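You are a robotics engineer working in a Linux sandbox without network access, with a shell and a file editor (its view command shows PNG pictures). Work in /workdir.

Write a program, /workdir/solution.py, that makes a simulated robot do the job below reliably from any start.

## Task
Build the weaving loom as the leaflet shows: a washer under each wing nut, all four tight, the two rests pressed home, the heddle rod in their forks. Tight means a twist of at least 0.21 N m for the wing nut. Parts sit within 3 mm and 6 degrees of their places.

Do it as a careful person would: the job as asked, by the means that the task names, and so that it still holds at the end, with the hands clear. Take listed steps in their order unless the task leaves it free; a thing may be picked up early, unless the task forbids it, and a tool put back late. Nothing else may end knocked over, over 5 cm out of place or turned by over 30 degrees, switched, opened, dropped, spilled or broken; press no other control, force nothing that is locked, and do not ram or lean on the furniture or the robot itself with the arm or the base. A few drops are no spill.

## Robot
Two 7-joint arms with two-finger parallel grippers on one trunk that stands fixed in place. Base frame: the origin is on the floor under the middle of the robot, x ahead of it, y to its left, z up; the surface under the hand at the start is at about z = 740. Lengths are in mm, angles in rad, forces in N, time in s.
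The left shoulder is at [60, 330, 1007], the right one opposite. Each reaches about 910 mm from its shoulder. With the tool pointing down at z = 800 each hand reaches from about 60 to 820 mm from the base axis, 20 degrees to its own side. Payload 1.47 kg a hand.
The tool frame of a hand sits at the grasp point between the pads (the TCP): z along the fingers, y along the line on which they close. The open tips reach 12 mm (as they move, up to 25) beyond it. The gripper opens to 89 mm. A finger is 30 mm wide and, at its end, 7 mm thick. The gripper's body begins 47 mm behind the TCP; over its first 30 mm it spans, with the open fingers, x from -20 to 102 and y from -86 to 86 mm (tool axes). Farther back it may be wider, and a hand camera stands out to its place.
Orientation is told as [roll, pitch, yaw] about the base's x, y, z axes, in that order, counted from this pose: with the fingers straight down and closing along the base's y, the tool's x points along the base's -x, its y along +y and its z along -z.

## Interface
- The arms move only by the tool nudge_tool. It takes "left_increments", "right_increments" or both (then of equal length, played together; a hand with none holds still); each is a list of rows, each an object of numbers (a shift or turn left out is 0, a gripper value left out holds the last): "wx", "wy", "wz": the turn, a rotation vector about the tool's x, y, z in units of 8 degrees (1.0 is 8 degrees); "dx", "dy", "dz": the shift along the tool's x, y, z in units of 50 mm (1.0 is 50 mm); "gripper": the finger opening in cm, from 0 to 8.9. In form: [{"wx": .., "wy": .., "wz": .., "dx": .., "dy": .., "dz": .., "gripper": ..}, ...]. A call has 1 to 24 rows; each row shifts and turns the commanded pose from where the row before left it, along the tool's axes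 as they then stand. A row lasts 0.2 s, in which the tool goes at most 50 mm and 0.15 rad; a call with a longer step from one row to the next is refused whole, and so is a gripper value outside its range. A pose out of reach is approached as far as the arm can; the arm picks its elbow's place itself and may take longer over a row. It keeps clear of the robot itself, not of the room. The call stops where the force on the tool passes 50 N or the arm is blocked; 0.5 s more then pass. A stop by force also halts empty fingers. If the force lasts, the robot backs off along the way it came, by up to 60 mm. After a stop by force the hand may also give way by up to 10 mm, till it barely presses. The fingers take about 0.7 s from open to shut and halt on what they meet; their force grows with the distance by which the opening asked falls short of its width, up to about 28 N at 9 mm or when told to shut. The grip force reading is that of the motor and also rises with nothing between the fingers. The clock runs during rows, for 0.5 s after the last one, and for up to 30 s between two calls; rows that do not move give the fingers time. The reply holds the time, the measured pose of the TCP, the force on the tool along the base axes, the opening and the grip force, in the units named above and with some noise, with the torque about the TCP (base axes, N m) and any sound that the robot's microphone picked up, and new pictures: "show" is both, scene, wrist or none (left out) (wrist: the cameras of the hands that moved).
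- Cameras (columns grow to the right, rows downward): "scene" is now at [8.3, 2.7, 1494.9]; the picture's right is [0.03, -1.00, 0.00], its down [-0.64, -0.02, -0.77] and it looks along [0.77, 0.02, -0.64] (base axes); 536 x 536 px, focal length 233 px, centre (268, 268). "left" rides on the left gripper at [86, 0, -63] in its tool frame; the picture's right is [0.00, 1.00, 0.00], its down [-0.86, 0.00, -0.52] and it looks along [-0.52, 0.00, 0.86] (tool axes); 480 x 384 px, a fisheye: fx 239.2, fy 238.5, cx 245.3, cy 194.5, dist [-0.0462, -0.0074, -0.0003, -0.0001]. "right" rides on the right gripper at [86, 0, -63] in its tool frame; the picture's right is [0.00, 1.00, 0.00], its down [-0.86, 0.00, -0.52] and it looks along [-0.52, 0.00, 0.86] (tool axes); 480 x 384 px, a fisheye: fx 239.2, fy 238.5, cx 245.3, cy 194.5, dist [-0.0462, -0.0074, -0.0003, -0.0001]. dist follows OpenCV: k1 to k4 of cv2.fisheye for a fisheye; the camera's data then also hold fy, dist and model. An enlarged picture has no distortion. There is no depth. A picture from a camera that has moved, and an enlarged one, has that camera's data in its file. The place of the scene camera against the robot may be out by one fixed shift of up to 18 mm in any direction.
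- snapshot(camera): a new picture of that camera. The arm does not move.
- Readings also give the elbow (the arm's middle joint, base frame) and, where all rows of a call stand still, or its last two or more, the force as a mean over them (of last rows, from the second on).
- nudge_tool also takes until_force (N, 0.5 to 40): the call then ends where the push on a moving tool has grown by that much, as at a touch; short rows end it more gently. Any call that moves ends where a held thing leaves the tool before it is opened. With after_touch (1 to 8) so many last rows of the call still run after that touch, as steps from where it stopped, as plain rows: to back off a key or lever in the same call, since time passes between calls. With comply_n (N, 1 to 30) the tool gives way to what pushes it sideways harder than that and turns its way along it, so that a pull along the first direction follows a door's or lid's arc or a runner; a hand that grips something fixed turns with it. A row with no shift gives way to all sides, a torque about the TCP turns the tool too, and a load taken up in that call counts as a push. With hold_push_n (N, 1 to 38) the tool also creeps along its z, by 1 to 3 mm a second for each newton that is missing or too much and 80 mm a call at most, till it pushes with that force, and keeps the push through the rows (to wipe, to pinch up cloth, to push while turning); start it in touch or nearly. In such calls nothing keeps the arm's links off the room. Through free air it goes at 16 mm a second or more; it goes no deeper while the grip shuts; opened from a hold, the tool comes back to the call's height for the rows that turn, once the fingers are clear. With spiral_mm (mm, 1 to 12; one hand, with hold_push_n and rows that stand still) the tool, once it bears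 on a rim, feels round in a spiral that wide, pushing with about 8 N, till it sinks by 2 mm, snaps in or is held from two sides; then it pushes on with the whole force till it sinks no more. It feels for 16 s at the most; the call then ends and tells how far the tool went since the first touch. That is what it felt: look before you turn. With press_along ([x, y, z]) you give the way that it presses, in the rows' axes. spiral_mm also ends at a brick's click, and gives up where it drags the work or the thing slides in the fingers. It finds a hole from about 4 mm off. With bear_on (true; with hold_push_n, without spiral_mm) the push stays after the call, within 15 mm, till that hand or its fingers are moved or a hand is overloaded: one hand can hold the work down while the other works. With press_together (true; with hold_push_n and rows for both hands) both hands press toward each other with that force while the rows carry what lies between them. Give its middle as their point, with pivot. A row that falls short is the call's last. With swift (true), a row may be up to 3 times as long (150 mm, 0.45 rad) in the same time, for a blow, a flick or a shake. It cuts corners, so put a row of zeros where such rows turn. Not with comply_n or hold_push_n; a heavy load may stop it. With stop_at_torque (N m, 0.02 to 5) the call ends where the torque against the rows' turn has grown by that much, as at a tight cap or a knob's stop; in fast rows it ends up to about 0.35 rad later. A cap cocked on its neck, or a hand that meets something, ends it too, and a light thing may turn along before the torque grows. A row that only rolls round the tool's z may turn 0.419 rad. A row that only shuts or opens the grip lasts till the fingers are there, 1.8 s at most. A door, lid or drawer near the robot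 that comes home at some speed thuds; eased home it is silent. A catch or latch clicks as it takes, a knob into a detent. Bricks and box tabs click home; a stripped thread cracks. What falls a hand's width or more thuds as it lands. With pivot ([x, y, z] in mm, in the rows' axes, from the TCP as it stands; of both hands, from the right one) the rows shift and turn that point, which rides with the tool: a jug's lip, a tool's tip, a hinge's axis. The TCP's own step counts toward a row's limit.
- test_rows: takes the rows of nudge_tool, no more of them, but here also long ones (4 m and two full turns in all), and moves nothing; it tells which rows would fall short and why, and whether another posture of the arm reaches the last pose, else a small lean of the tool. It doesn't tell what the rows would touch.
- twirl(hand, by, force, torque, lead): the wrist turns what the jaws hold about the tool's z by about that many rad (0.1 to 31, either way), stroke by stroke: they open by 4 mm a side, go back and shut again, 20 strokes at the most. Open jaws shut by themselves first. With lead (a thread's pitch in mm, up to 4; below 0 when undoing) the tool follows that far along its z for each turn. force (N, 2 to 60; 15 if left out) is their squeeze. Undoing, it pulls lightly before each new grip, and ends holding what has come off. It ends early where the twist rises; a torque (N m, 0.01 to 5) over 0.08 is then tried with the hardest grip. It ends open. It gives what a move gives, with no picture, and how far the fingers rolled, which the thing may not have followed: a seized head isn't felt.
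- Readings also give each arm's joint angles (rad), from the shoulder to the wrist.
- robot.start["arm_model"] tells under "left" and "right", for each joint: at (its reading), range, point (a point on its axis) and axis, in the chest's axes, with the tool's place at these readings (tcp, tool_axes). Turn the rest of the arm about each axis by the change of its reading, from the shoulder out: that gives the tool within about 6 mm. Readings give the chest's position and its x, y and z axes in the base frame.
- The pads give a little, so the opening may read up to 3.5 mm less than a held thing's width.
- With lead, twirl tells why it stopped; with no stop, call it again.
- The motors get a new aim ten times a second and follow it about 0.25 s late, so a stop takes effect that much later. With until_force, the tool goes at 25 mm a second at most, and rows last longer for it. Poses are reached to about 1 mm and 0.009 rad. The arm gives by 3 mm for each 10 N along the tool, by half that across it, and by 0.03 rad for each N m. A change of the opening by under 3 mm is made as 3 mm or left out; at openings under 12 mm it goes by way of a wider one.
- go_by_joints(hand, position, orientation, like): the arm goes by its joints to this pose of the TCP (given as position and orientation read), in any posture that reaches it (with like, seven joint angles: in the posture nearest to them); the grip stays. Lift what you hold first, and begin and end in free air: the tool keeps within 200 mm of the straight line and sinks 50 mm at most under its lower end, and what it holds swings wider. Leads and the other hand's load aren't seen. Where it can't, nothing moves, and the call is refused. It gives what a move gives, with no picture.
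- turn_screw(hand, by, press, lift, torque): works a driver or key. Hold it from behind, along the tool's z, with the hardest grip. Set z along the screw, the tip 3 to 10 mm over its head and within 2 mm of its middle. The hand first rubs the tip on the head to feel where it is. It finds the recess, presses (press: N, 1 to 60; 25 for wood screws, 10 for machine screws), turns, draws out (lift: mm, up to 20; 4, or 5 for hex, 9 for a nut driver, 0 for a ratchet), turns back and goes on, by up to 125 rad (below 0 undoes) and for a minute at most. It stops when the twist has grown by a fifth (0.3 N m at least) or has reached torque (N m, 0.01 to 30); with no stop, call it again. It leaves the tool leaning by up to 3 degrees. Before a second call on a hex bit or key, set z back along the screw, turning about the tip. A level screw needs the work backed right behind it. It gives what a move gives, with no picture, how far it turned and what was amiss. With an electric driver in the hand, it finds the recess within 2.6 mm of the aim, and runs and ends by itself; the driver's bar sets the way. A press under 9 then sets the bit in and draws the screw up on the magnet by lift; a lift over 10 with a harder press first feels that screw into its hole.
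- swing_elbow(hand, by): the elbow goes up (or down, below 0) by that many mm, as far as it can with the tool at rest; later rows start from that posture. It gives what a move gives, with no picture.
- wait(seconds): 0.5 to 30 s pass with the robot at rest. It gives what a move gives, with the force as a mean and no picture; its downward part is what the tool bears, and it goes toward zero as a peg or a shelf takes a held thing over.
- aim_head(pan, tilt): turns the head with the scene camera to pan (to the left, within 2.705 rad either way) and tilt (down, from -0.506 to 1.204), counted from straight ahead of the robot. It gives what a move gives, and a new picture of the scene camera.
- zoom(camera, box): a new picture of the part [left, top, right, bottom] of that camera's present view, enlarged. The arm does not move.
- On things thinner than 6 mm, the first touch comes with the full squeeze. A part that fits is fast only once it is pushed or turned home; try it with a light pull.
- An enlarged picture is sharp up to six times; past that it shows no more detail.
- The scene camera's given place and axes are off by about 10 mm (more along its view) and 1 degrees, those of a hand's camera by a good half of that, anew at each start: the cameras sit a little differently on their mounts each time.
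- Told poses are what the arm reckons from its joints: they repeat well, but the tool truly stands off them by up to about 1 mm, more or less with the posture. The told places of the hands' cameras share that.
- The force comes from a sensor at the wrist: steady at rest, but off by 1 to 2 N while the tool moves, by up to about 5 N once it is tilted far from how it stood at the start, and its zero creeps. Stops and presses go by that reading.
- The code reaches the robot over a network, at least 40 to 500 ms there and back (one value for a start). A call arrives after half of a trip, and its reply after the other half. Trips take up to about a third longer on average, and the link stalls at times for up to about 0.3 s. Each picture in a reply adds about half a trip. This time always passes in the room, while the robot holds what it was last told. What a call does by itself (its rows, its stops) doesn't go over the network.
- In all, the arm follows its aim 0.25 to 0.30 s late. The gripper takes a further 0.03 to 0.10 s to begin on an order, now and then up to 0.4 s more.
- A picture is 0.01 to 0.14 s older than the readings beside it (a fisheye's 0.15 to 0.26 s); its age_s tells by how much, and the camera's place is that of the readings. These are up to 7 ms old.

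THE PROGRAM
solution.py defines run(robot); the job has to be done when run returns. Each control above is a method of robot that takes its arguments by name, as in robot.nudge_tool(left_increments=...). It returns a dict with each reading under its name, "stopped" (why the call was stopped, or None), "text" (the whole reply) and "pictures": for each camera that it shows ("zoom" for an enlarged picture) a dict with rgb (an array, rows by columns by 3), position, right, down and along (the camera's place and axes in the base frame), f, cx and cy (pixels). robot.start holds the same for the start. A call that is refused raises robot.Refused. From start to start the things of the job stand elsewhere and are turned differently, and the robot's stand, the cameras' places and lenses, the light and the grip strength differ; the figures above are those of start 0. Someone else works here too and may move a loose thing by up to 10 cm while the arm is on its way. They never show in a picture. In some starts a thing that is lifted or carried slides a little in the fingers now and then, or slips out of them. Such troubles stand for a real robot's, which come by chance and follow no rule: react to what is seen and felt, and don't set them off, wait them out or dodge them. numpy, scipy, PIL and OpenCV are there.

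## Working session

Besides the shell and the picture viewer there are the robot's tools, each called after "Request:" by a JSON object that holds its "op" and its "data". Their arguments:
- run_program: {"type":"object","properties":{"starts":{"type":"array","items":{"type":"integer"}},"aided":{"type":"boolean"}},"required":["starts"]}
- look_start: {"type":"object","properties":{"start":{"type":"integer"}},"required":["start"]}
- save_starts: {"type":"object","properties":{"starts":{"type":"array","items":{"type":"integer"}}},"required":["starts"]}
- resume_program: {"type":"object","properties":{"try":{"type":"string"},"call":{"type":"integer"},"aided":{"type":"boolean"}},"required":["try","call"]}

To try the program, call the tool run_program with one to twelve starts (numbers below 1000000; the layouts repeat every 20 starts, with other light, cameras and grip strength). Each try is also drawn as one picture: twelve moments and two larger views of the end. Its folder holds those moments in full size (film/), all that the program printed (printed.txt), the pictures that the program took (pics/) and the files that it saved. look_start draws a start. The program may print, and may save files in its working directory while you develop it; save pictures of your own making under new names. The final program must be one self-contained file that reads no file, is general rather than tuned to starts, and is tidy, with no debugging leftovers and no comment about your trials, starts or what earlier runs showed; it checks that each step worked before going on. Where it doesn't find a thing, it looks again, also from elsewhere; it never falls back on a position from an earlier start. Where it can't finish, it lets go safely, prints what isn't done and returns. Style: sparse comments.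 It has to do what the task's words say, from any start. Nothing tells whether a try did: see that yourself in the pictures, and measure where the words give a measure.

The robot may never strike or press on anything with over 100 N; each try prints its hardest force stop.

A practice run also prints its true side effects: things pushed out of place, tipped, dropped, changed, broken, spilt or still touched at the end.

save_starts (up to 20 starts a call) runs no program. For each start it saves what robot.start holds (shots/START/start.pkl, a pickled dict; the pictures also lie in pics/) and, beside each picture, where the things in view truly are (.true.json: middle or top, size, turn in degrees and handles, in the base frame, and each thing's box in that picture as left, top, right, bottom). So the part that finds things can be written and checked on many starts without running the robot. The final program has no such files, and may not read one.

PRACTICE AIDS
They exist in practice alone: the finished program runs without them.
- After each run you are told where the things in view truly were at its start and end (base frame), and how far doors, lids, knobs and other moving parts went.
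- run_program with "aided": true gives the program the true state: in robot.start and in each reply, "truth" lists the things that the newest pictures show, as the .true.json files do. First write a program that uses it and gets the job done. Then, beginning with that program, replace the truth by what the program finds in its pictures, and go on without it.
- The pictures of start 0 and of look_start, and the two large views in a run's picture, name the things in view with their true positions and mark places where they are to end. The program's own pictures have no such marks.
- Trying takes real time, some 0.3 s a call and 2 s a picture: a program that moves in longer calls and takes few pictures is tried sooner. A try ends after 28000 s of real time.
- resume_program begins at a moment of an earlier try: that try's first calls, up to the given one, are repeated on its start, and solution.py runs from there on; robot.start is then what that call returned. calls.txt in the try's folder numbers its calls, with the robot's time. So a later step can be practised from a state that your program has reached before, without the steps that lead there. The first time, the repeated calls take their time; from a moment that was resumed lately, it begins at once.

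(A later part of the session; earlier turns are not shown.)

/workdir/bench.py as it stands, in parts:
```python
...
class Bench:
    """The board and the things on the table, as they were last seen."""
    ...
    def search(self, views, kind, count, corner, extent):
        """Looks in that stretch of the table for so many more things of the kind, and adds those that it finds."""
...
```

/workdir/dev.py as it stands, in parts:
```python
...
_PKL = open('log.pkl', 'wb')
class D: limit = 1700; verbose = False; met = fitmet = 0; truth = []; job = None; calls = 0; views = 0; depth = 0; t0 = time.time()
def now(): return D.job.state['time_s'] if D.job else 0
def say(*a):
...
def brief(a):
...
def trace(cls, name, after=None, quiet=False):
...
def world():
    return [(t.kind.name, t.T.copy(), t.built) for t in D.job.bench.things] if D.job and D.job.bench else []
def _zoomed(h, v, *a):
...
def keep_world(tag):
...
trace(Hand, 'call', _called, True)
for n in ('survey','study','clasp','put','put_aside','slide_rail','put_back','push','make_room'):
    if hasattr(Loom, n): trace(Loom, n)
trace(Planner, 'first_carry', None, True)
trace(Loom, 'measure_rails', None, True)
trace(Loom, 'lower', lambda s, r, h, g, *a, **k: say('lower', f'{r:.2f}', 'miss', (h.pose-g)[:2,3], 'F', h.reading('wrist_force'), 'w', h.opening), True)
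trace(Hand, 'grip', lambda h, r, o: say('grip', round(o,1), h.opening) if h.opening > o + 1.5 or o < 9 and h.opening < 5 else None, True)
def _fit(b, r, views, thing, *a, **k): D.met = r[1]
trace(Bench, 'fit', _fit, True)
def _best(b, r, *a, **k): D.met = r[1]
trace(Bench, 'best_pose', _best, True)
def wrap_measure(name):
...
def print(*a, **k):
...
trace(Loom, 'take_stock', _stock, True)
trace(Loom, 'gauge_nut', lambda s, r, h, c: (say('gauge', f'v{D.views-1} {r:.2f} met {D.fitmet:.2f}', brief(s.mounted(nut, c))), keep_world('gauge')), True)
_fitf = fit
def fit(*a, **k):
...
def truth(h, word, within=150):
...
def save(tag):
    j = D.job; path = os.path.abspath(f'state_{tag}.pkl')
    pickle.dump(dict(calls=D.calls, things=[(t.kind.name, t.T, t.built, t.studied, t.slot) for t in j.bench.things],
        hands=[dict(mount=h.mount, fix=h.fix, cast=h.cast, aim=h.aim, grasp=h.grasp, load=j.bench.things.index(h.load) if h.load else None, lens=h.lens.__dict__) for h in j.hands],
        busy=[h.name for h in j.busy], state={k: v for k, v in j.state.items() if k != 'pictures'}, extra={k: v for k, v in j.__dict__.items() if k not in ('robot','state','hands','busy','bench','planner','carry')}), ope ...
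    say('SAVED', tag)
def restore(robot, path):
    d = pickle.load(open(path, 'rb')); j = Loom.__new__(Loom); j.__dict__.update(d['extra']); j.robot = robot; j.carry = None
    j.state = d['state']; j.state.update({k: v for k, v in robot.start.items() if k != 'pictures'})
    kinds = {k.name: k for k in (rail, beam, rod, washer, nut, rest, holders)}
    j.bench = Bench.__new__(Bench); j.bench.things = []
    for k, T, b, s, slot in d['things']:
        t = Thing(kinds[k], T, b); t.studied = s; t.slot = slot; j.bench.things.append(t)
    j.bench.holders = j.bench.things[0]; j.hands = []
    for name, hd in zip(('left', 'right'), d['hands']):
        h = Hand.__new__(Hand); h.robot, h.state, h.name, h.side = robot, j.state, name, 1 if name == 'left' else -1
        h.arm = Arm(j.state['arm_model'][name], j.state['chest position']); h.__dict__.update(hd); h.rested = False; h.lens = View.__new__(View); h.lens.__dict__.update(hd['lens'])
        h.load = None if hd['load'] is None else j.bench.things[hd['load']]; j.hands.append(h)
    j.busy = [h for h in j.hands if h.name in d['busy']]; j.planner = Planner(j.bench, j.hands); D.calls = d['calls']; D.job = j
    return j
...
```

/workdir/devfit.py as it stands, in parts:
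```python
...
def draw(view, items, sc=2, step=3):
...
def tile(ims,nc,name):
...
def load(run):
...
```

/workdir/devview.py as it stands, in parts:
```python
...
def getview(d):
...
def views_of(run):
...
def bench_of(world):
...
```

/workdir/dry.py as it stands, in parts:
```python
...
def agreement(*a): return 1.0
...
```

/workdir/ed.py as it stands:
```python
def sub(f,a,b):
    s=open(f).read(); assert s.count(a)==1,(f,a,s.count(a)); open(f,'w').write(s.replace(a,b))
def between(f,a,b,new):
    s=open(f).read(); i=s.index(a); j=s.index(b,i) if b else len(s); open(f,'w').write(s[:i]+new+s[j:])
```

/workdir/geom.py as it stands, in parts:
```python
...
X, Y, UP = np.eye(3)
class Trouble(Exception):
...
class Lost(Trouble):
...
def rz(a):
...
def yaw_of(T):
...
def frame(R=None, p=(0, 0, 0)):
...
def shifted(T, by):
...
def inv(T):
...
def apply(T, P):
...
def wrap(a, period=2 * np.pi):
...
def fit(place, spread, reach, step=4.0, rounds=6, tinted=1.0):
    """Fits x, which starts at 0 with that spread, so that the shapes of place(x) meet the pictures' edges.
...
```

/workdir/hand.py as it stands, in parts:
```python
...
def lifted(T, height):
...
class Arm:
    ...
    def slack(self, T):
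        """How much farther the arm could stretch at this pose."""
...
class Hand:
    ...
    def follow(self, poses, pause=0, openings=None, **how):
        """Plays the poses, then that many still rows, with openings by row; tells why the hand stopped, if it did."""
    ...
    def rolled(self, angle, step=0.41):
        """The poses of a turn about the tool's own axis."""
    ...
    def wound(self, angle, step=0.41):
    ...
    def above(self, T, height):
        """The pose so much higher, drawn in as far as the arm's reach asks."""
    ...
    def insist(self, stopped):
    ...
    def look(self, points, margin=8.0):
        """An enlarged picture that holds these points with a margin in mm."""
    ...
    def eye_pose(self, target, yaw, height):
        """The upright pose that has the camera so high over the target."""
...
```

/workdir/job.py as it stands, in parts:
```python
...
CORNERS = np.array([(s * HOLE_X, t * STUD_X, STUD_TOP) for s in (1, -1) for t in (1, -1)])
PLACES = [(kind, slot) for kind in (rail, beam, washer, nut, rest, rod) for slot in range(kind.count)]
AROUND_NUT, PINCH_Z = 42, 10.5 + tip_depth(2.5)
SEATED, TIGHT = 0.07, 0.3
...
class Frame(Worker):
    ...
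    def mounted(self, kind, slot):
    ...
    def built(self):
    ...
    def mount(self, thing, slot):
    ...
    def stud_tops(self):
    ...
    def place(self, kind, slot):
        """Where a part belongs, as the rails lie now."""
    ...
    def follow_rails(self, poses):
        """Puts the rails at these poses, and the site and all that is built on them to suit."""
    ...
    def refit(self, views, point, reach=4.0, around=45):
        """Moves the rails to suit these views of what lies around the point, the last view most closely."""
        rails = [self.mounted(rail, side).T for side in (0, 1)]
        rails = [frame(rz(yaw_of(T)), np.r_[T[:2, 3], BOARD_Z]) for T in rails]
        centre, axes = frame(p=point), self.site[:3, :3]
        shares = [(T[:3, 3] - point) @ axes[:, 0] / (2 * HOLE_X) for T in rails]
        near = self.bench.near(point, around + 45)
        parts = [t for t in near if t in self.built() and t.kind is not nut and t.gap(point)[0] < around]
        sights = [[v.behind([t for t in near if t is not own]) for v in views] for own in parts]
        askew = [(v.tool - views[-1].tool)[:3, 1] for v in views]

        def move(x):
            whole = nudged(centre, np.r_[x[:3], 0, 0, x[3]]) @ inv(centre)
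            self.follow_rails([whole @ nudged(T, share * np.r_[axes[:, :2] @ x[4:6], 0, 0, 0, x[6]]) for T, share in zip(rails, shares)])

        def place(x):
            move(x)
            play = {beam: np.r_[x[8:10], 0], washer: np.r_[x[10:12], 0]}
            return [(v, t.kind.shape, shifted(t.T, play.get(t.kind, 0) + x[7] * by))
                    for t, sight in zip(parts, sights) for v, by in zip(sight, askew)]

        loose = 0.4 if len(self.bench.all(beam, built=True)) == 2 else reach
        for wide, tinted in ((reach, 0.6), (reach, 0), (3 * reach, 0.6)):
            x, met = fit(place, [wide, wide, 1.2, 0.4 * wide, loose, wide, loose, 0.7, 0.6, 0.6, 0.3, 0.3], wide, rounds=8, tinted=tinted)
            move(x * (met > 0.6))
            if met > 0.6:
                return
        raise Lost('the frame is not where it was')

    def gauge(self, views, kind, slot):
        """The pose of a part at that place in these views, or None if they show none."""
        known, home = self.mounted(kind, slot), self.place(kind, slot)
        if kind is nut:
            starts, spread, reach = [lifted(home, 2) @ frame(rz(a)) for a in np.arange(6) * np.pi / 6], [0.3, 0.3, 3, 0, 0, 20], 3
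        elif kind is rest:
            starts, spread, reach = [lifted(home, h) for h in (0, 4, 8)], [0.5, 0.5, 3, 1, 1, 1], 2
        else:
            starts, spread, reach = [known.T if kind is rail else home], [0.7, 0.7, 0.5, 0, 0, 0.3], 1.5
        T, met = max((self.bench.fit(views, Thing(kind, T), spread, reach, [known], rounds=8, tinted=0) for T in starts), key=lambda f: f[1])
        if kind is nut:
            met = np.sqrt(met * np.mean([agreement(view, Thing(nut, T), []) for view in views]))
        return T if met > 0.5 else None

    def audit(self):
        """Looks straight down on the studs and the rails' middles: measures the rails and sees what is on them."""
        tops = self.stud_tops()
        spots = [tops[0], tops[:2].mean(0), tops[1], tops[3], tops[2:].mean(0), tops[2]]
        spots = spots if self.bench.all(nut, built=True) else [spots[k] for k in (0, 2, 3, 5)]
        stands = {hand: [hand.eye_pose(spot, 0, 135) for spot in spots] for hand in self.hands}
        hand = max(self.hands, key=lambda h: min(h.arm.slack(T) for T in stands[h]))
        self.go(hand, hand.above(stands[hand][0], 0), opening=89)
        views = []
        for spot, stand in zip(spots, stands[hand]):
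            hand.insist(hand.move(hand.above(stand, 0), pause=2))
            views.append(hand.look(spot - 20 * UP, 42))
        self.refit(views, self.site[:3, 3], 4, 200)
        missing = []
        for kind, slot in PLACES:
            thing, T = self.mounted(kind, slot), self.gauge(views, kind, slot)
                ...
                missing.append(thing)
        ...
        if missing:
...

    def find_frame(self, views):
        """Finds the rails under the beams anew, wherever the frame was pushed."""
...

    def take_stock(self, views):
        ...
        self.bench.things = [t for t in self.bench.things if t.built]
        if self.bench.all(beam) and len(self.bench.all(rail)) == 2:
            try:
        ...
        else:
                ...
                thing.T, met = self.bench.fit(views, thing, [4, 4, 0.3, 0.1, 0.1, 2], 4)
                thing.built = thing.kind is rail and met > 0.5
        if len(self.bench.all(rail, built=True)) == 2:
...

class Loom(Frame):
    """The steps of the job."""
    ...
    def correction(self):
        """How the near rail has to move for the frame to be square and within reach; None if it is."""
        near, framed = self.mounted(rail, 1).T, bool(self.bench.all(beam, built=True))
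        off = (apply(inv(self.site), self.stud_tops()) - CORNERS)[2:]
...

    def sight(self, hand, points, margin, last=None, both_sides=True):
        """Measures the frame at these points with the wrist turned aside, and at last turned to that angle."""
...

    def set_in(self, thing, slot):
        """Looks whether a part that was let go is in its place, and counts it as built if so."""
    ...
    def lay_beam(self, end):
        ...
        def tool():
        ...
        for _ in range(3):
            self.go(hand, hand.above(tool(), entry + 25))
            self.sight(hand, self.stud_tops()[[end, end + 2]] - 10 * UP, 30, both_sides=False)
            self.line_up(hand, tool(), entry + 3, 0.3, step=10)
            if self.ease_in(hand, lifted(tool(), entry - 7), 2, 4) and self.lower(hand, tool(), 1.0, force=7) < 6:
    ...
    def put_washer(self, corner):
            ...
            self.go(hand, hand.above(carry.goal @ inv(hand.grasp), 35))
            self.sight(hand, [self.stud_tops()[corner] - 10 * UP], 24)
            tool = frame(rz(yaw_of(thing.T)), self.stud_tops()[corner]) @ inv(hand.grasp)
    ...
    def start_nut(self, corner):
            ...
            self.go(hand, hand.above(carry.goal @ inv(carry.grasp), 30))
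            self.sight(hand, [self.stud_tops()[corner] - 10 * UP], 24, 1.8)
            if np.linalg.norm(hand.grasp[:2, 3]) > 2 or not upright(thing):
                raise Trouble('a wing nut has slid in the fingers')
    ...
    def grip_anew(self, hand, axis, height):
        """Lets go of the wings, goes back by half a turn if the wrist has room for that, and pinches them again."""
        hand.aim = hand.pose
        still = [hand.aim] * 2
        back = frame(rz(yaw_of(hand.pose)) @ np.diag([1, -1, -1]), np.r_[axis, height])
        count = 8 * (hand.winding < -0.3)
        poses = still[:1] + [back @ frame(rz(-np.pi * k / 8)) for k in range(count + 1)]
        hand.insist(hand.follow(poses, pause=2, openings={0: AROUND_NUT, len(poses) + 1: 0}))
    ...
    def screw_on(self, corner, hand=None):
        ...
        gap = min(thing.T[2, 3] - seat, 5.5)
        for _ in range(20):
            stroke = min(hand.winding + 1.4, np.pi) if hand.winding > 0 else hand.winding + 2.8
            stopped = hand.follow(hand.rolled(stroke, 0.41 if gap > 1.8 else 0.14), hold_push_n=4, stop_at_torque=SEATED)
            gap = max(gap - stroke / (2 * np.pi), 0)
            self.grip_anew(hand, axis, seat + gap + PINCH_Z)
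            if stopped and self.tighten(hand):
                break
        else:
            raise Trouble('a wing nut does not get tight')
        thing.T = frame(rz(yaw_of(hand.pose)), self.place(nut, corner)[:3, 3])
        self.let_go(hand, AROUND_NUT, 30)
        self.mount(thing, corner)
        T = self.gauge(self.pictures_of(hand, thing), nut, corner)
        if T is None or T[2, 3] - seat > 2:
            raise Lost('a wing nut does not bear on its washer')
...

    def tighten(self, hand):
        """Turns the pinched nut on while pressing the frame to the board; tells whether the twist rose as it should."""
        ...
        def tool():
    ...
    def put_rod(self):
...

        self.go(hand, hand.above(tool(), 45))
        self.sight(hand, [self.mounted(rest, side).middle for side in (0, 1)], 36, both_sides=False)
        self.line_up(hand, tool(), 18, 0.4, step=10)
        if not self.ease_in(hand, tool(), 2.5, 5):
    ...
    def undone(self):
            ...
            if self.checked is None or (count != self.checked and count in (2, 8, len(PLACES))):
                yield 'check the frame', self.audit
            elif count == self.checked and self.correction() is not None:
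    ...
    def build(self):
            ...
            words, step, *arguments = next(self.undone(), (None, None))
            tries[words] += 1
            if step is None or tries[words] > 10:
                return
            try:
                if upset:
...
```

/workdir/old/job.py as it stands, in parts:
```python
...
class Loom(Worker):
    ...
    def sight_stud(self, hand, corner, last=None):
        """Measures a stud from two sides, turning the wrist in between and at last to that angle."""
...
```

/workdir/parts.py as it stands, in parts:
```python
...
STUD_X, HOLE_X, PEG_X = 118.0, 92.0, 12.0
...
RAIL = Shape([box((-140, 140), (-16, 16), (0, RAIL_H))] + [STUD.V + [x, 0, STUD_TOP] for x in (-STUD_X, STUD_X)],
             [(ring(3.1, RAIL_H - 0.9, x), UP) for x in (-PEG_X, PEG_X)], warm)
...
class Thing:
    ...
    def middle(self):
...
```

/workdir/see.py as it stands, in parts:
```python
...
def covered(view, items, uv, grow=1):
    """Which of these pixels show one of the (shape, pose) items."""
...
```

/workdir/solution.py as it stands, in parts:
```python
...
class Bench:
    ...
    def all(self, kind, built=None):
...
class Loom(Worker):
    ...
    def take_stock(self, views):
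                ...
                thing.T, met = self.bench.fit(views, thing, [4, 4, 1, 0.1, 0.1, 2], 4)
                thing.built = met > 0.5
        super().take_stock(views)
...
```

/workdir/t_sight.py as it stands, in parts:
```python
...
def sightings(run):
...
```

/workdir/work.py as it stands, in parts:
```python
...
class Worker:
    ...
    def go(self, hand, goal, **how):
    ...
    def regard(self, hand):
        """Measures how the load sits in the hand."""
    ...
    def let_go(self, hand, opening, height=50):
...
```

```bash
cd /workdir; python3 - <<'E'
from ed import *
between('job.py','    def audit(self','    def find_frame','''    def covered(self, thing):
        return any(t.middle[2] > thing.middle[2] + 1 and t.gap(thing.points).min() < 2 for t in self.built())

    def audit(self):
        """Looks straight down on the rails: measures them and sees what is on them; gives the parts that are gone."""
        tops = self.stud_tops()
        spots = [tops[0], tops[:2].mean(0), tops[1], tops[3], tops[2:].mean(0), tops[2]]
        spots = spots if len(self.built()) >= PLACES.index((rest, 0)) else [spots[k] for k in (0, 2, 3, 5)]
        stands = {hand: [hand.eye_pose(spot, (0, 0.5, -0.5)[self.surveys % 3], 135) for spot in spots] for hand in self.hands}
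        hand = max(self.hands, key=lambda h: min(h.arm.slack(T) for T in stands[h]))
        self.go(hand, hand.above(stands[hand][0], 0), opening=89)
        views = []
        for spot, stand in zip(spots, stands[hand]):
            hand.insist(hand.move(hand.above(stand, 0), pause=2))
            views.append(hand.look(spot - 20 * UP, 42))
        self.refit(views, self.site[:3, 3], 4, 200)
        gone = [t for t in self.built() if not t.fast and not self.covered(t) and self.gauge(views, t.kind, t.slot) is None]
        self.bench.things = [t for t in self.bench.things if t not in gone]
        for kind, slot in PLACES[2:]:
            if not self.mounted(kind, slot) and all(self.mounted(*place) for place in PLACES[:PLACES.index((kind, 0))]):
                T = self.gauge(views, kind, slot)
                if T is not None:
                    self.bench.things.append(Thing(kind, T))
                    self.mount(self.bench.things[-1], slot)
        self.checked = len(self.built())
        return gone

    def check(self):
        for thing in self.audit():
            raise Lost(f'a {thing.kind.name} is not in its place')

''')
sub('job.py',"if self.bench.all(beam) and len(self.bench.all(rail)) == 2:","if self.bench.all(beam):")
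sub('job.py',"thing.built = thing.kind is rail and met > 0.5","thing.built = met > 0.5")
sub('job.py',"'check the frame', self.audit","'check the frame', self.check")
sub('job.py',"near, framed = self.mounted(rail, 1).T, bool(self.bench.all(beam, built=True))","near, framed = self.mounted(rail, 1).T, len(self.bench.all(beam, built=True)) == 2")
between('job.py','    def sight(self','    def set_in','''    def sight_stud(self, hand, corner, last):
        """Measures a stud from two sides, turning the wrist in between and at last to that angle, and then the load."""
        top, views = self.stud_tops()[corner], []
        for angle in (last - 1.45 * np.sign(last), last):
            hand.insist(hand.follow(hand.wound(angle), pause=2))
            views.append(hand.look(top - 10 * UP, 24))
        self.refit(views, top)
        self.regard(hand)
        return views

''')
sub('job.py','''            self.go(hand, hand.above(tool(), entry + 25))
            self.sight(hand, self.stud_tops()[[end, end + 2]] - 10 * UP, 30, both_sides=False)
''','''            self.go(hand, hand.above(shifted(tool(), (-90, 90)[end] * self.site[:3, 1]), entry + 60))
            self.regard(hand)
            tops = self.stud_tops()[[end, end + 2]]
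            self.refit([hand.look(top - 10 * UP, 30) for top in tops], tops.mean(0), 3, HOLE_X)
            hand.insist(hand.move(lifted(tool(), entry + 22)))
''')
sub('job.py',"self.sight(hand, [self.stud_tops()[corner] - 10 * UP], 24)","self.sight_stud(hand, corner, hand.winding)")
sub('job.py','''            self.sight(hand, [self.stud_tops()[corner] - 10 * UP], 24, 1.8)
''','''            if self.gauge(self.sight_stud(hand, corner, 1.8)[1:], washer, corner) is None:
                raise Lost('a washer is not in its place')
''')
sub('job.py','''        self.go(hand, hand.above(tool(), 45))
        self.sight(hand, [self.mounted(rest, side).middle for side in (0, 1)], 36, both_sides=False)
''','''        self.go(hand, hand.above(shifted(tool(), -70 * self.site[:3, 1]), 60))
        self.regard(hand)
        middles = np.array([self.mounted(rest, side).middle for side in (0, 1)])
        self.refit([hand.look(middle, 36) for middle in middles], middles.mean(0), 3, HOLE_X)
        hand.insist(hand.move(lifted(tool(), 40)))
''')
between('job.py','''        for _ in range(20):
            stroke''','    def tighten','''        for _ in range(20):
            start = hand.winding
            stopped = hand.follow(hand.rolled(min(start + 2.8, np.pi), 0.41 if gap > 1.8 else 0.14), hold_push_n=4, stop_at_torque=SEATED)
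            gap = max(gap - (start - hand.winding) / 6, 0)
            thing.T = frame(rz(yaw_of(hand.pose)), np.r_[axis, seat + gap])
            self.mount(thing, corner)
            self.grip_anew(hand, axis, seat + gap + PINCH_Z)
            if stopped and gap < 2.5 and self.tighten(hand):
                thing.T, thing.fast = frame(rz(yaw_of(hand.pose)), np.r_[axis, seat]), True
                self.mount(thing, corner)
                return self.let_go(hand, AROUND_NUT, 30)
        raise Trouble('a wing nut does not get tight')

''')
sub('job.py','''            tries[words] += 1
            if step is None or tries[words] > 10:
                return
''','''            stage = words, self.site is not None and len(self.built())
            tries[stage] += 1
            if step is None or tries[stage] > 11:
                return
''')
sub('job.py','''        still = [hand.aim] * 2
''','')
sub('job.py','poses = still[:1] + [back','poses = [hand.aim] + [back')
# dev
sub('dev.py',"for n in ('survey','study','clasp','put','put_aside','slide_rail','put_back','push','make_room'):","for n in ('survey','study','clasp','put','put_aside','put_back','push','make_room','find_frame'):")
sub('dev.py',"trace(Loom, 'measure_rails', None, True)\n","trace(Loom, 'audit', lambda s, r: say('audit', [brief(t) for t in r], 'built', len(s.built()), (apply(inv(s.site), s.stud_tops()) - CORNERS)[2:, :2].round(1).tolist() if s.mounted(rail, 0) and s.mounted(rail, 1) else ''), True)\n")
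between('dev.py',"trace(Loom, 'gauge_nut'","_fitf = fit","""def _gauged(s, r, views, kind, slot):
    if r is None and not s.mounted(kind, slot) and D.best < 0.35: return
    say('gauge', f'v{views[0].id}', kind.name, slot, f'met {D.best:.2f}', None if r is None else (r - s.place(kind, slot))[:3, 3].round(1)); keep_world('gauge')
_gauge0 = Loom.gauge
def _gauge(s, *a):
    D.best = 0; r = _gauge0(s, *a); _gauged(s, r, *a); return r
Loom.gauge = _gauge
def _step(name):
    f = getattr(Loom, name)
    def g(s, *a):
        if D.depth_step == 0: say('STEP', name, *map(brief, a))
        D.depth_step += 1
        try: r = f(s, *a)
        finally: D.depth_step -= 1
        if D.depth_step == 0:
            save(D.calls)
            if name in ('start_nut', 'screw_on', 'press_rest', 'put_rest', 'put_rod') and D.truth: truth(s.busy[0], 'nut|rail|beam|rest|rod', 300)
        return r
    setattr(Loom, name, g)
D.depth_step = 0
for n in ('begin','lay_rail','check','slide_rail','lay_beam','put_washer','start_nut','screw_on','put_rest','press_rest','put_rod'): _step(n)
""")
sub('dev.py',"def _fit(b, r, views, thing, *a, **k): D.met = r[1]","def _fit(b, r, views, thing, *a, **k): D.met = r[1]; D.best = max(D.best, r[1])")
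sub('dev.py',"met = fitmet = 0;","met = fitmet = best = 0;")
sub('dev.py',"trace(Bench, 'best_pose', _best, True)","trace(Bench, 'best_pose', _best, True); trace(Bench, 'held_pose', _best, True)")
sub('dev.py',"return [(t.kind.name, t.T.copy(), t.built) for t in D.job.bench.things]","return [(t.kind.name, t.T.copy(), t.built and (t.slot, t.offset, t.fast)) for t in D.job.bench.things]")
sub('dev.py',"(t.kind.name, t.T, t.built, t.studied, t.slot) for","(t.kind.name, t.T, t.built, t.studied, t.slot, t.offset, t.fast) for")
sub('dev.py',"for k, T, b, s, slot in d['things']:\n        t = Thing(kinds[k], T, b);","for k, T, b, s, slot, offset, fast in d['things']:\n        t = Thing(kinds[k], T, b); t.offset, t.fast = offset, fast;")
E
cat > t_refit.py <<'E'
from devview import *
from t_sight import sightings
import job,glob,time,re
from job import *
np.set_printoptions(precision=1,suppress=True,linewidth=200)
M=[0]
_f=job.fit
def f(*a,**k):
    r=_f(*a,**k); M.append(round(r[1],2)); return r
job.fit=f
def loom_of(world):
    j=Loom.__new__(Loom); j.bench=b=bench_of(world); j.site=np.eye(4)
    for t,(k,T,bu) in zip(b.things,world): t.built=bool(bu)
    for k,t in enumerate(sorted(b.all(rail,built=True),key=lambda t:-t.middle[0])): t.slot=k
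    for t in j.built():
        if t.kind is not rail: j.mount(t,min(range(t.kind.count),key=lambda s:np.linalg.norm((j.place(t.kind,s)-t.T)[:3,3])))
    j.follow_rails([j.mounted(rail,s).T for s in (0,1)]); return j
B=[0]
_g=Bench.fit
def g(*a,**k):
    r=_g(*a,**k); B.append(r[1]); return r
Bench.fit=g
def gm(j,views,kind,slot):
    B[:]=[0]; T=j.gauge(views,kind,slot); return T,round(max(B),2)
if __name__=='__main__':
  for run in sorted(glob.glob('runs/021_*')):
    V,W=views_of(run); out=[]
    for i,low,met in sightings(run)[:7]:
        if abs(V[i]['time']-V[i+1]['time'])<1.5: continue
        j=loom_of(V[i]['world']); c=np.linalg.norm(j.stud_tops()-V[i]['tool'][:3,3],axis=1).argmin(); top=j.stud_tops()[c]; views=[getview(V[i]),getview(V[i+1])]
        used=loom_of([w for w in W if w['id']>i+1][0]['world']).stud_tops()[c]; M[:]=[]
        try: j.refit(views,top)
        except Lost: pass
        out.append(f"{i}:{met}>{M} {views[1].tool[:2,:2].T@(j.stud_tops()[c]-used)[:2]} L{low:.0f} w{gm(j,views[1:],washer,c)[1]}")
    print(run[-3:],' | '.join(out))
E
python3 t_refit.py
```

```text
130 
131 74:0.64>[np.float64(0.76)] [0.6 0.2] L0 w0.06 | 98:0.23>[np.float64(0.23), np.float64(0.23), np.float64(0.7)] [-0.2  5.6] L8 w0.16 | 120:0.24>[np.float64(0.27), np.float64(0.27), np.float64(0.5)] [0.  0.1] L8 w0.07 | 142:0.26>[np.float64(0.22), np.float64(0.23), np.float64(0.56)] [0.  0.1] L8 w0.2 | 164:0.23>[np.float64(0.23), np.float64(0.27), np.float64(0.54)] [0.  0.1] L8 w0.14
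132 66:0.57>[np.float64(0.86)] [-0.2  0.1] L0 w0.06 | 72:0.72>[np.float64(0.85)] [-0.4 -0. ] L6 w0.1 | 75:0.77>[np.float64(0.85)] [-0.2 -0. ] L-0 w0.07 | 99:0.7>[np.float64(0.52), np.float64(0.73)] [-0.1  0. ] L7 w0.45 | 102:0.72>[np.float64(0.8)] [-0.2 -0. ] L1 w0.48 | 126:0.82>[np.float64(0.8)] [0.  0.1] L1 w0.76
135 66:0.62>[np.float64(0.85)] [-0.3  0.1] L-0 w0.09 | 90:0.66>[np.float64(0.82)] [-0.1  0. ] L-1 w0.48 | 96:0.67>[np.float64(0.78)] [0.4 0.1] L6 w0.05 | 99:0.64>[np.float64(0.82)] [0.7 0.2] L3 w0.09 | 105:0.69>[np.float64(0.79)] [0. 0.] L1 w0.05
137 70:0.65>[np.float64(0.89)] [-0.2 -0.1] L0 w0.05 | 76:0.86>[np.float64(0.8)] [0.  0.1] L0 w0.08 | 100:0.79>[np.float64(0.73)] [-0.1  0. ] L0 w0.8 | 124:0.68>[np.float64(0.74)] [-0.2  0. ] L1 w0.57
140 90:0.6>[np.float64(0.85)] [-0.2 -0. ] L6 w0.05 | 93:0.79>[np.float64(0.89)] [-0.1 -0. ] L-1 w0.04 | 99:0.88>[np.float64(0.82)] [ 0. -0.] L0 w0.09 | 123:0.84>[np.float64(0.78)] [ 0. -0.] L1 w0.7 | 151:0.78>[np.float64(0.79)] [-0.2  0.1] L0 w0.73
142 104:0.45>[np.float64(0.84)] [0.5 0.7] L8 w0.06 | 126:0.48>[np.float64(0.87)] [ 0.5 -0.3] L6 w0.05 | 129:0.51>[np.float64(0.88)] [0.8 0.2] L1 w0.06 | 135:0.54>[np.float64(0.77)] [0.5 0.2] L0 w0.04 | 160:0.54>[np.float64(0.63)] [-0.2 -0.1] L-0 w0.88 | 184:0.7>[np.float64(0.69)] [ 0.6 -0.1] L7 w0.43 | 187:0.74>[np.float64(0.72)] [ 0.5 -0. ] L7 w0.42
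143 74:0.82>[np.float64(0.82)] [ 0.1 -0. ] L-0 w0.09 | 98:0.51>[np.float64(0.79)] [ 0.8 -0. ] L0 w0.84 | 122:0.73>[np.float64(0.79)] [-0.3 -0.1] L1 w0.55 | 146:0.6>[np.float64(0.54), np.float64(0.54), np.float64(0.39)] [ 0.4 -0.3] L2 w0.53
144 78:0.65>[np.float64(0.69)] [-0.  0.] L0 w0.05 | 84:0.66>[np.float64(0.7)] [0.1 0. ] L0 w0.06 | 108:0.77>[np.float64(0.77)] [ 0.1 -0. ] L-0 w0.46 | 114:0.42>[np.float64(0.31), np.float64(0.39), np.float64(0.22)] [0. 0.] L8 w0.15 | 136:0.39>[np.float64(0.35), np.float64(0.44), np.float64(0.23)] [0. 0.] L8 w0.21 | 158:0.29>[np.float64(0.28), np.float64(0.31), np.float64(0.17)] [0. 0.] L8 w0.14 | 180:0.18>[np.float64(0.21), np.float64(0.24), np.float64(0.24)] [0. 0.] L8 w0.16
146 66:0.76>[np.float64(0.74)] [-0.2  0.1] L-0 w0.1 | 72:0.42>[np.float64(0.46), np.float64(0.81)] [ 0.5 -0.2] L7 w0.09 | 94:0.68>[np.float64(0.8)] [-0.2  0. ] L0 w0.07 | 118:0.74>[np.float64(0.48), np.float64(0.72)] [-0.  0.] L0 w0.75 | 142:0.57>[np.float64(0.67)] [-0.2 -0. ] L-0 w0.51
147 66:0.6>[np.float64(0.87)] [-0.4  0.1] L-0 w0.06 | 72:0.67>[np.float64(0.86)] [-0.2 -0. ] L1 w0.09 | 78:0.51>[np.float64(0.88)] [-0.5  0. ] L0 w0.05 | 84:0.64>[np.float64(0.86)] [ 0.4 -0.2] L-0 w0.11 | 102:0.64>[np.float64(0.85)] [-0.6  0.1] L-3 w0.86 | 172:0.54>[np.float64(0.68)] [-0.3  0.1] L-1 w0.84 | 239:0.19>[np.float64(0.74)] [-1.7 -5.4] L-0 w0.81
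148 66:0.7>[np.float64(0.87)] [-0.2 -0. ] L0 w0.11 | 72:0.61>[np.float64(0.66)] [0.2 0.1] L0 w0.09 | 78:0.63>[np.float64(0.82)] [-0.2 -0.1] L5 w0.07 | 81:0.62>[np.float64(0.68)] [0.2 0.2] L5 w0.06 | 84:0.82>[np.float64(0.84)] [-0.  0.] L1 w0.04 | 108:0.69>[np.float64(0.73)] [-0.1 -0.1] L5 w0.84 | 111:0.69>[np.float64(0.67)] [-0.  -0.1] L6 w0.8
```

```bash
cd /workdir; python3 - <<'E'
from ed import *
between('job.py',"        for wide, tinted in ((reach, 0.6)","    def gauge","""        best, most = np.zeros(12), 0.45
        for wide, tinted in ((reach, 0.6), (reach, 0), (3 * reach, 0.6)):
            x, met = fit(place, [wide, wide, 1.2, 0.4 * wide, loose, wide, loose, 0.7, 0.6, 0.6, 0.3, 0.3], wide, rounds=8, tinted=tinted)
            best, most = (x, met) if met > most + 0.05 else (best, most)
            if most > 0.7:
                break
        move(best)
        if not best.any():
            raise Lost('the frame is not where it was')

""")
sub('job.py',"return T if met > 0.5 else None","return T if met > 0.35 else None")
E
cat > t_aud.py <<'E'
from t_refit import *
for run in sorted(glob.glob('runs/021_*')):
    V,W=views_of(run); L=open(run+'/dev.log').read().split('\n'); out=[]
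    for k,l in enumerate(L):
        if 'measure_rails ->' in l:
            t=float(l.split()[0]); ids=[i for i in V if V[i]['time']<=t+0.05][-4:]; views=[getview(V[i]) for i in ids]
            j=loom_of(V[ids[0]]['world']); M[:]=[]; t=time.process_time()
            j.refit(views,j.site[:3,3],4,200); off=(apply(inv(j.site),j.stud_tops())-CORNERS)[2:,:2]
            print(run[-3:],[float(m) for m in M],off.round(1).tolist(),l.split('->')[1][:32],'rail',[gm(j,views,rail,s)[1] for s in (0,1)],'beam',[gm(j,views,beam,s)[1] for s in (0,1)],round(time.process_time()-t,1))
V,W=views_of('runs/021_start147')
for l in open('runs/021_start147/dev.log'):
    m=re.search(r'gauge v(\d+) (\S+) met (\S+)',l)
    if m and int(m.group(1))%3==0:
        i=int(m.group(1)); j=loom_of(V[i]['world']); v=[getview(V[i])]; c=np.linalg.norm(j.stud_tops()-V[i]['tool'][:3,3],axis=1).argmin(); M[:]=[]
        try: j.refit(v,j.stud_tops()[c],3)
        except Lost: pass
        t=time.process_time(); T,met=gm(j,v,nut,c); o=j.mounted(nut,c).T
        print(i,m.group(2),m.group(3),'|',[float(m) for m in M],met,None if T is None else (round(T[2,3]-j.place(nut,c)[2,3],1),round(wrap(yaw_of(T)-yaw_of(o),np.pi),2),round(agreement(v[0],Thing(nut,T),[]),2)),round(time.process_time()-t,1))
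E
python3 t_aud.py 2>&1 | sed 's/np.float64//g'
```

```text
131 [0.91] [[0.3, 0.1], [0.2, 0.1]]  [[0.43, 0.15], [0.12, 0.15]] 0. rail [(0.98), (0.85)] beam [(0.0), 0] 4.0
132 [0.92] [[-0.1, 0.3], [-0.9, 0.3]]  [[-0.05, 0.22], [-0.89, 0.22]]  rail [(0.85), (0.99)] beam [(0.01), (0.01)] 3.8
135 [0.99] [[0.2, -0.1], [-0.0, -0.1]]  [[0.18, -0.12], [0.03, -0.12]]  rail [(0.99), (0.99)] beam [(0.0), 0] 8.7
137 [0.99] [[-0.1, -0.3], [0.8, -0.3]]  [[-0.25, -0.34], [0.95, -0.34]] rail [(1.0), (0.99)] beam [(0.0), (0.0)] 8.0
140 [0.86] [[0.1, -0.3], [0.3, -0.3]]  [[-0.15, -0.16], [0.52, -0.16]] rail [(0.85), (0.84)] beam [(0.09), (0.09)] 2.0
142 [0.92] [[-1.0, -0.7], [-0.4, -0.7]]  [[-1.02, -0.71], [-0.37, -0.71] rail [(0.99), (0.88)] beam [(0.01), (0.0)] 2.5
143 [0.82] [[-0.3, -2.8], [0.1, -2.8]]  [[-0.44, -2.01], [0.2, -2.01]]  rail [(0.84), (0.86)] beam [(0.0), (0.01)] 4.0
143 [0.65, 0.64, 0.64] [[-0.6, -0.7], [0.9, -0.7]]  [[1.05, 0.81], [0.63, 0.81]] 0. rail [(0.85), (0.96)] beam [(0.0), (0.01)] 6.5
144 [0.98] [[-0.5, 0.8], [-1.3, 0.8]]  [[-0.43, 0.76], [-1.33, 0.77]]  rail [(0.98), (0.98)] beam [(0.01), (0.03)] 5.5
144 [0.94] [[0.5, 0.5], [-1.2, 0.6]]  [[0.41, 0.37], [-0.8, 0.38]] 0. rail [(0.98), (0.98)] beam [(0.01), (0.03)] 4.7
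146 [0.8] [[0.2, 0.6], [0.9, 0.6]]  [[-0.6, 0.63], [0.94, 0.63]] 0. rail [(0.99), (0.97)] beam [0, (0.0)] 3.9
147 [0.79] [[-0.1, 0.0], [-0.3, 0.0]]  [[-0.28, 0.1], [0.68, 0.1]] 0.6 rail [(0.99), (0.95)] beam [0, 0] 3.1
148 [0.98] [[0.7, 0.5], [-0.0, 0.5]]  [[0.81, 0.66], [-0.17, 0.66]] 0 rail [(0.97), (0.99)] beam [(0.01), 0] 3.4
105 4.53 0.73 | [0.78] 0.82 ((4.9), (0.01), (0.81)) 0.3
108 2.43 0.38 | [0.79] 0.86 ((2.9), (0.03), (0.79)) 0.4
111 -0.11 0.32 | [0.89] 0.51 ((1.4), (-0.33), (0.58)) 0.4
114 -1.71 0.30 | [0.87] 0.86 ((-0.1), (0.03), (0.72)) 0.4
177 3.67 0.81 | [0.89] 0.82 ((3.8), (-0.13), (0.79)) 0.5
180 1.87 0.87 | [0.84] 0.85 ((1.9), (0.04), (0.77)) 0.4
183 0.50 0.87 | [0.88] 0.83 ((0.5), (0.07), (0.7)) 0.5
270 1.81 0.36 | [0.99] 0.84 ((2.9), (0.03), (0.79)) 0.5
273 1.36 0.39 | [0.83] 0.87 ((1.4), (0.03), (0.74)) 0.5
294 0.76 0.43 | [0.91] 0.4 ((0.8), (-0.34), (0.53)) 0.5
```

```bash
cd /workdir; cat > t_aud2.py <<'E'
from t_refit import *
import cProfile,pstats
ims=[]
for run in ['runs/021_start147','runs/021_start146']:
    V,W=views_of(run); L=open(run+'/dev.log').read().split('\n')
    l=[l for l in L if 'measure_rails ->' in l][0]
    t=float(l.split()[0]); ids=[i for i in V if V[i]['time']<=t+0.05][-4:]; views=[getview(V[i]) for i in ids]
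    j=loom_of(V[ids[0]]['world']); M[:]=[]; t=time.process_time(); print(j.stud_tops().round(1).tolist())
    j.refit(views,j.site[:3,3],4,200); print(M,time.process_time()-t,j.stud_tops().round(1).tolist())
    for v,k in zip(views,(0,1,3,2)):
        r=j.mounted(rail,k//2); T,m=j.bench.fit([v],r,[2,2,0.01,0,0,1],1.5,tinted=0); top=j.stud_tops()[k]
        T2,m2=j.bench.fit([v],r,[2,2,2,0,0,1],1.5,tinted=0)
        print(k,(apply(T@inv(r.T),top)-top).round(2).tolist(),round(m,2),(apply(T2@inv(r.T),top)-top).round(2).tolist(),round(m2,2))
        ims.append(cv2.resize(draw(v,[(RAIL,r.T)],1,6),(360,360)))
tile(ims,4,'tmp/v.png')
E
python3 t_aud2.py | sed 's/np.float64//g'
```

```text
[[676.5, 318.7, 796.7], [676.2, 82.7, 796.2], [492.6, 318.9, 796.7], [492.1, 82.9, 796.1]]
[(0.79)] 3.8162795870000004 [[677.1, 319.5, 796.7], [676.4, 83.5, 796.7], [493.0, 320.1, 796.7], [492.1, 84.1, 796.7]]
0 [0.02, -0.04, 0.0] 0.99 [-0.0, -0.09, 0.46] 0.99
1 [0.01, 0.03, 0.0] 1.0 [-0.01, 0.07, 0.36] 1.0
3 [0.98, 0.18, 0.0] 0.99 [0.95, 0.23, 0.45] 0.99
2 [-0.15, -0.11, 0.0] 0.98 [-0.17, -0.17, 0.45] 0.98
[[676.2, 218.8, 796.7], [676.4, -17.2, 797.1], [491.8, 219.7, 797.0], [492.7, -16.3, 797.3]]
[(0.8)] 2.9763796409999994 [[675.2, 218.6, 797.4], [675.2, -17.4, 797.4], [491.3, 219.3, 797.4], [492.1, -16.7, 797.4]]
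0 [-0.01, 0.11, 0.0] 0.98 [-0.01, 0.1, 0.08] 0.99
1 [0.0, -0.12, -0.0] 0.99 [0.01, -0.14, -0.18] 0.99
3 [0.02, 0.04, 0.0] 0.97 [0.02, 0.04, 0.06] 0.97
2 [-0.75, -0.05, -0.0] 0.97 [-0.75, -0.04, -0.11] 0.98
```

View /workdir/tmp/v.png

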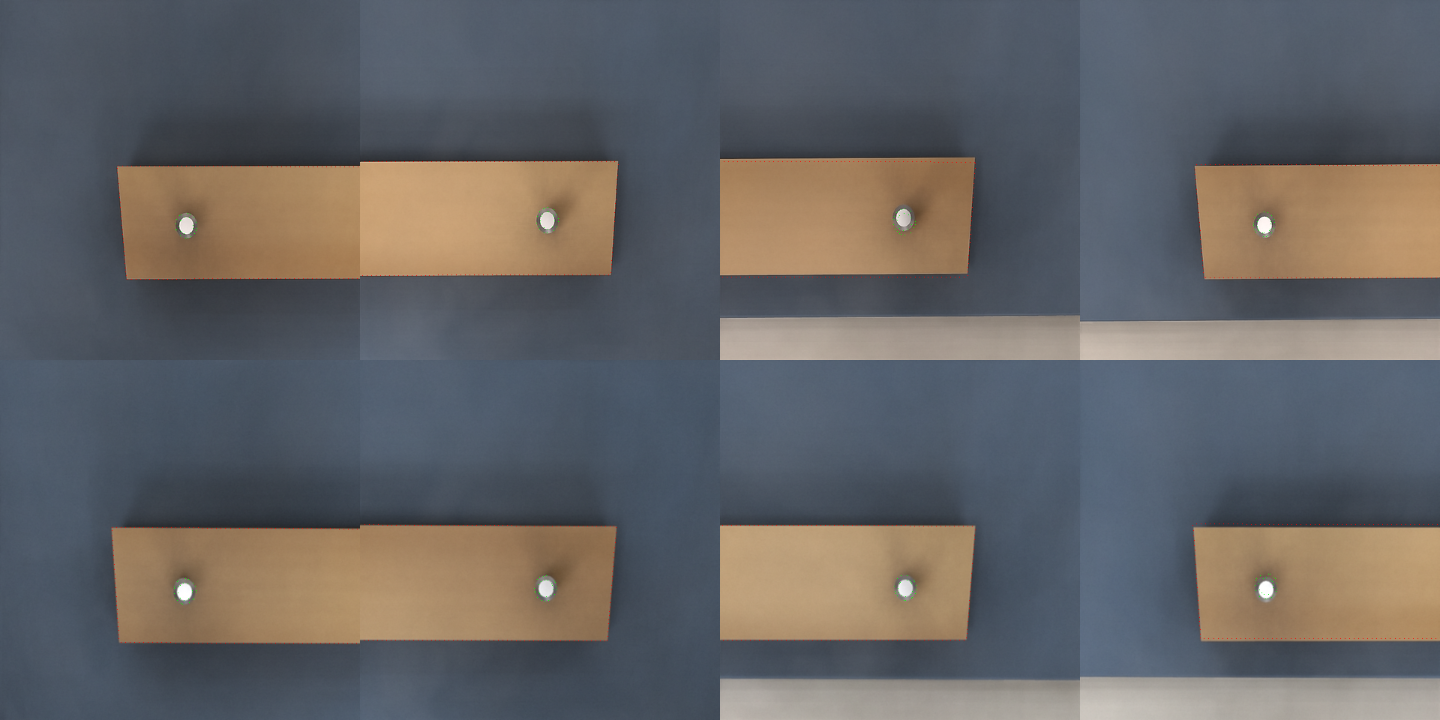

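```bash
cd /workdir; sed -i 's/axes\[:, :2\] @ x\[4:6\], 0, 0, 0, x\[6\]\]/axes[:, :2] @ x[4:6], 0, 0, x[6]]/' job.py; python3 t_aud.py 2>&1 | sed 's/np.float64//g' | head -13 | cut -c1-130; cat > t_prof.py <<'E'
from t_refit import *
import cProfile,pstats
run='runs/021_start147'; V,W=views_of(run); L=open(run+'/dev.log').read().split('\n')
l=[l for l in L if 'measure_rails ->' in l][0]
t=float(l.split()[0]); ids=[i for i in V if V[i]['time']<=t+0.05][-4:]; views=[getview(V[i]) for i in ids]
j=loom_of(V[ids[0]]['world']); print(views[0].size)
cProfile.run('j.refit(views,j.site[:3,3],4,200)','tmp/prof'); pstats.Stats('tmp/prof').sort_stats('cumtime').print_stats(14)
E
python3 t_prof.py | cut -c1-140 | grep -v '^$'; uptime
```

```text
131 [0.91] [[0.5, 0.2], [0.1, 0.2]]  [[0.43, 0.15], [0.12, 0.15]] 0. rail [(0.98), (0.85)] beam [(0.0), 0] 3.4
132 [0.92] [[-0.1, 0.3], [-0.9, 0.3]]  [[-0.05, 0.22], [-0.89, 0.22]]  rail [(0.85), (0.99)] beam [(0.01), (0.01)] 3.4
135 [0.99] [[0.2, -0.1], [-0.0, -0.1]]  [[0.18, -0.12], [0.03, -0.12]]  rail [(0.99), (0.99)] beam [(0.0), 0] 8.9
137 [0.99] [[-0.3, -0.4], [0.9, -0.4]]  [[-0.25, -0.34], [0.95, -0.34]] rail [(1.0), (0.99)] beam [(0.0), 0] 6.9
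140 [0.85] [[-0.2, -0.2], [0.5, -0.2]]  [[-0.15, -0.16], [0.52, -0.16]] rail [(0.85), (0.84)] beam [(0.09), (0.09)] 2.4
142 [0.92] [[-1.0, -0.7], [-0.4, -0.7]]  [[-1.02, -0.71], [-0.37, -0.71] rail [(0.99), (0.88)] beam [(0.01), (0.0)] 2.6
143 [0.84] [[-0.4, -2.9], [0.2, -2.9]]  [[-0.44, -2.01], [0.2, -2.01]]  rail [(0.84), (0.86)] beam [(0.0), (0.01)] 2.7
143 [0.91] [[1.0, 0.7], [0.6, 0.7]]  [[1.05, 0.81], [0.63, 0.81]] 0. rail [(0.85), (0.98)] beam [(0.0), (0.01)] 2.6
144 [0.98] [[-0.4, 0.8], [-1.3, 0.8]]  [[-0.43, 0.76], [-1.33, 0.77]]  rail [(0.98), (0.98)] beam [(0.01), (0.03)] 7.7
144 [0.98] [[0.3, 0.4], [-0.9, 0.4]]  [[0.41, 0.37], [-0.8, 0.38]] 0. rail [(0.98), (0.99)] beam [(0.01), (0.04)] 7.5
146 [0.98] [[-0.6, 0.6], [0.9, 0.6]]  [[-0.6, 0.63], [0.94, 0.63]] 0. rail [(0.99), (0.97)] beam [(0.0), (0.0)] 5.4
147 [0.97] [[-0.3, 0.1], [0.7, 0.1]]  [[-0.28, 0.1], [0.68, 0.1]] 0.6 rail [(0.99), (0.93)] beam [(0.0), 0] 3.4
148 [0.98] [[0.8, 0.6], [-0.1, 0.6]]  [[0.81, 0.66], [-0.17, 0.66]] 0 rail [(0.97), (0.99)] beam [(0.01), 0] 3.4
[480 480]
Mon Dec 28 06:43:07 2026    tmp/prof
         75246 function calls in 3.119 seconds
   Ordered by: cumulative time
   List reduced from 170 to 14 due to restriction <14>
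   ncalls  tottime  percall  cumtime  percall filename:lineno(function)
        1    0.000    0.000    3.119    3.119 {built-in method builtins.exec}
        1    0.000    0.000    3.119    3.119 <string>:1(<module>)
        1    0.000    0.000    3.119    3.119 /workdir/job.py:58(refit)
        1    0.000    0.000    3.116    3.116 /workdir/t_refit.py:8(f)
        1    0.015    0.015    3.116    3.116 /workdir/geom.py:285(fit)
       64    0.072    0.001    2.823    0.044 /workdir/geom.py:220(edge_points)
      320    1.818    0.006    2.532    0.008 /workdir/geom.py:118(blocks)
       64    0.055    0.001    2.126    0.033 /workdir/geom.py:199(sees)
     4235    0.774    0.000    0.774    0.000 {method 'reduce' of 'numpy.ufunc' objects}
     1391    0.005    0.000    0.356    0.000 {method 'max' of 'numpy.ndarray' objects}
     1360    0.004    0.000    0.355    0.000 {method 'min' of 'numpy.ndarray' objects}
       32    0.039    0.001    0.130    0.004 /workdir/geom.py:249(find_edges)
 06:43:07 up  7:44,  0 users,  load average: 1.37, 0.72, 0.32
```

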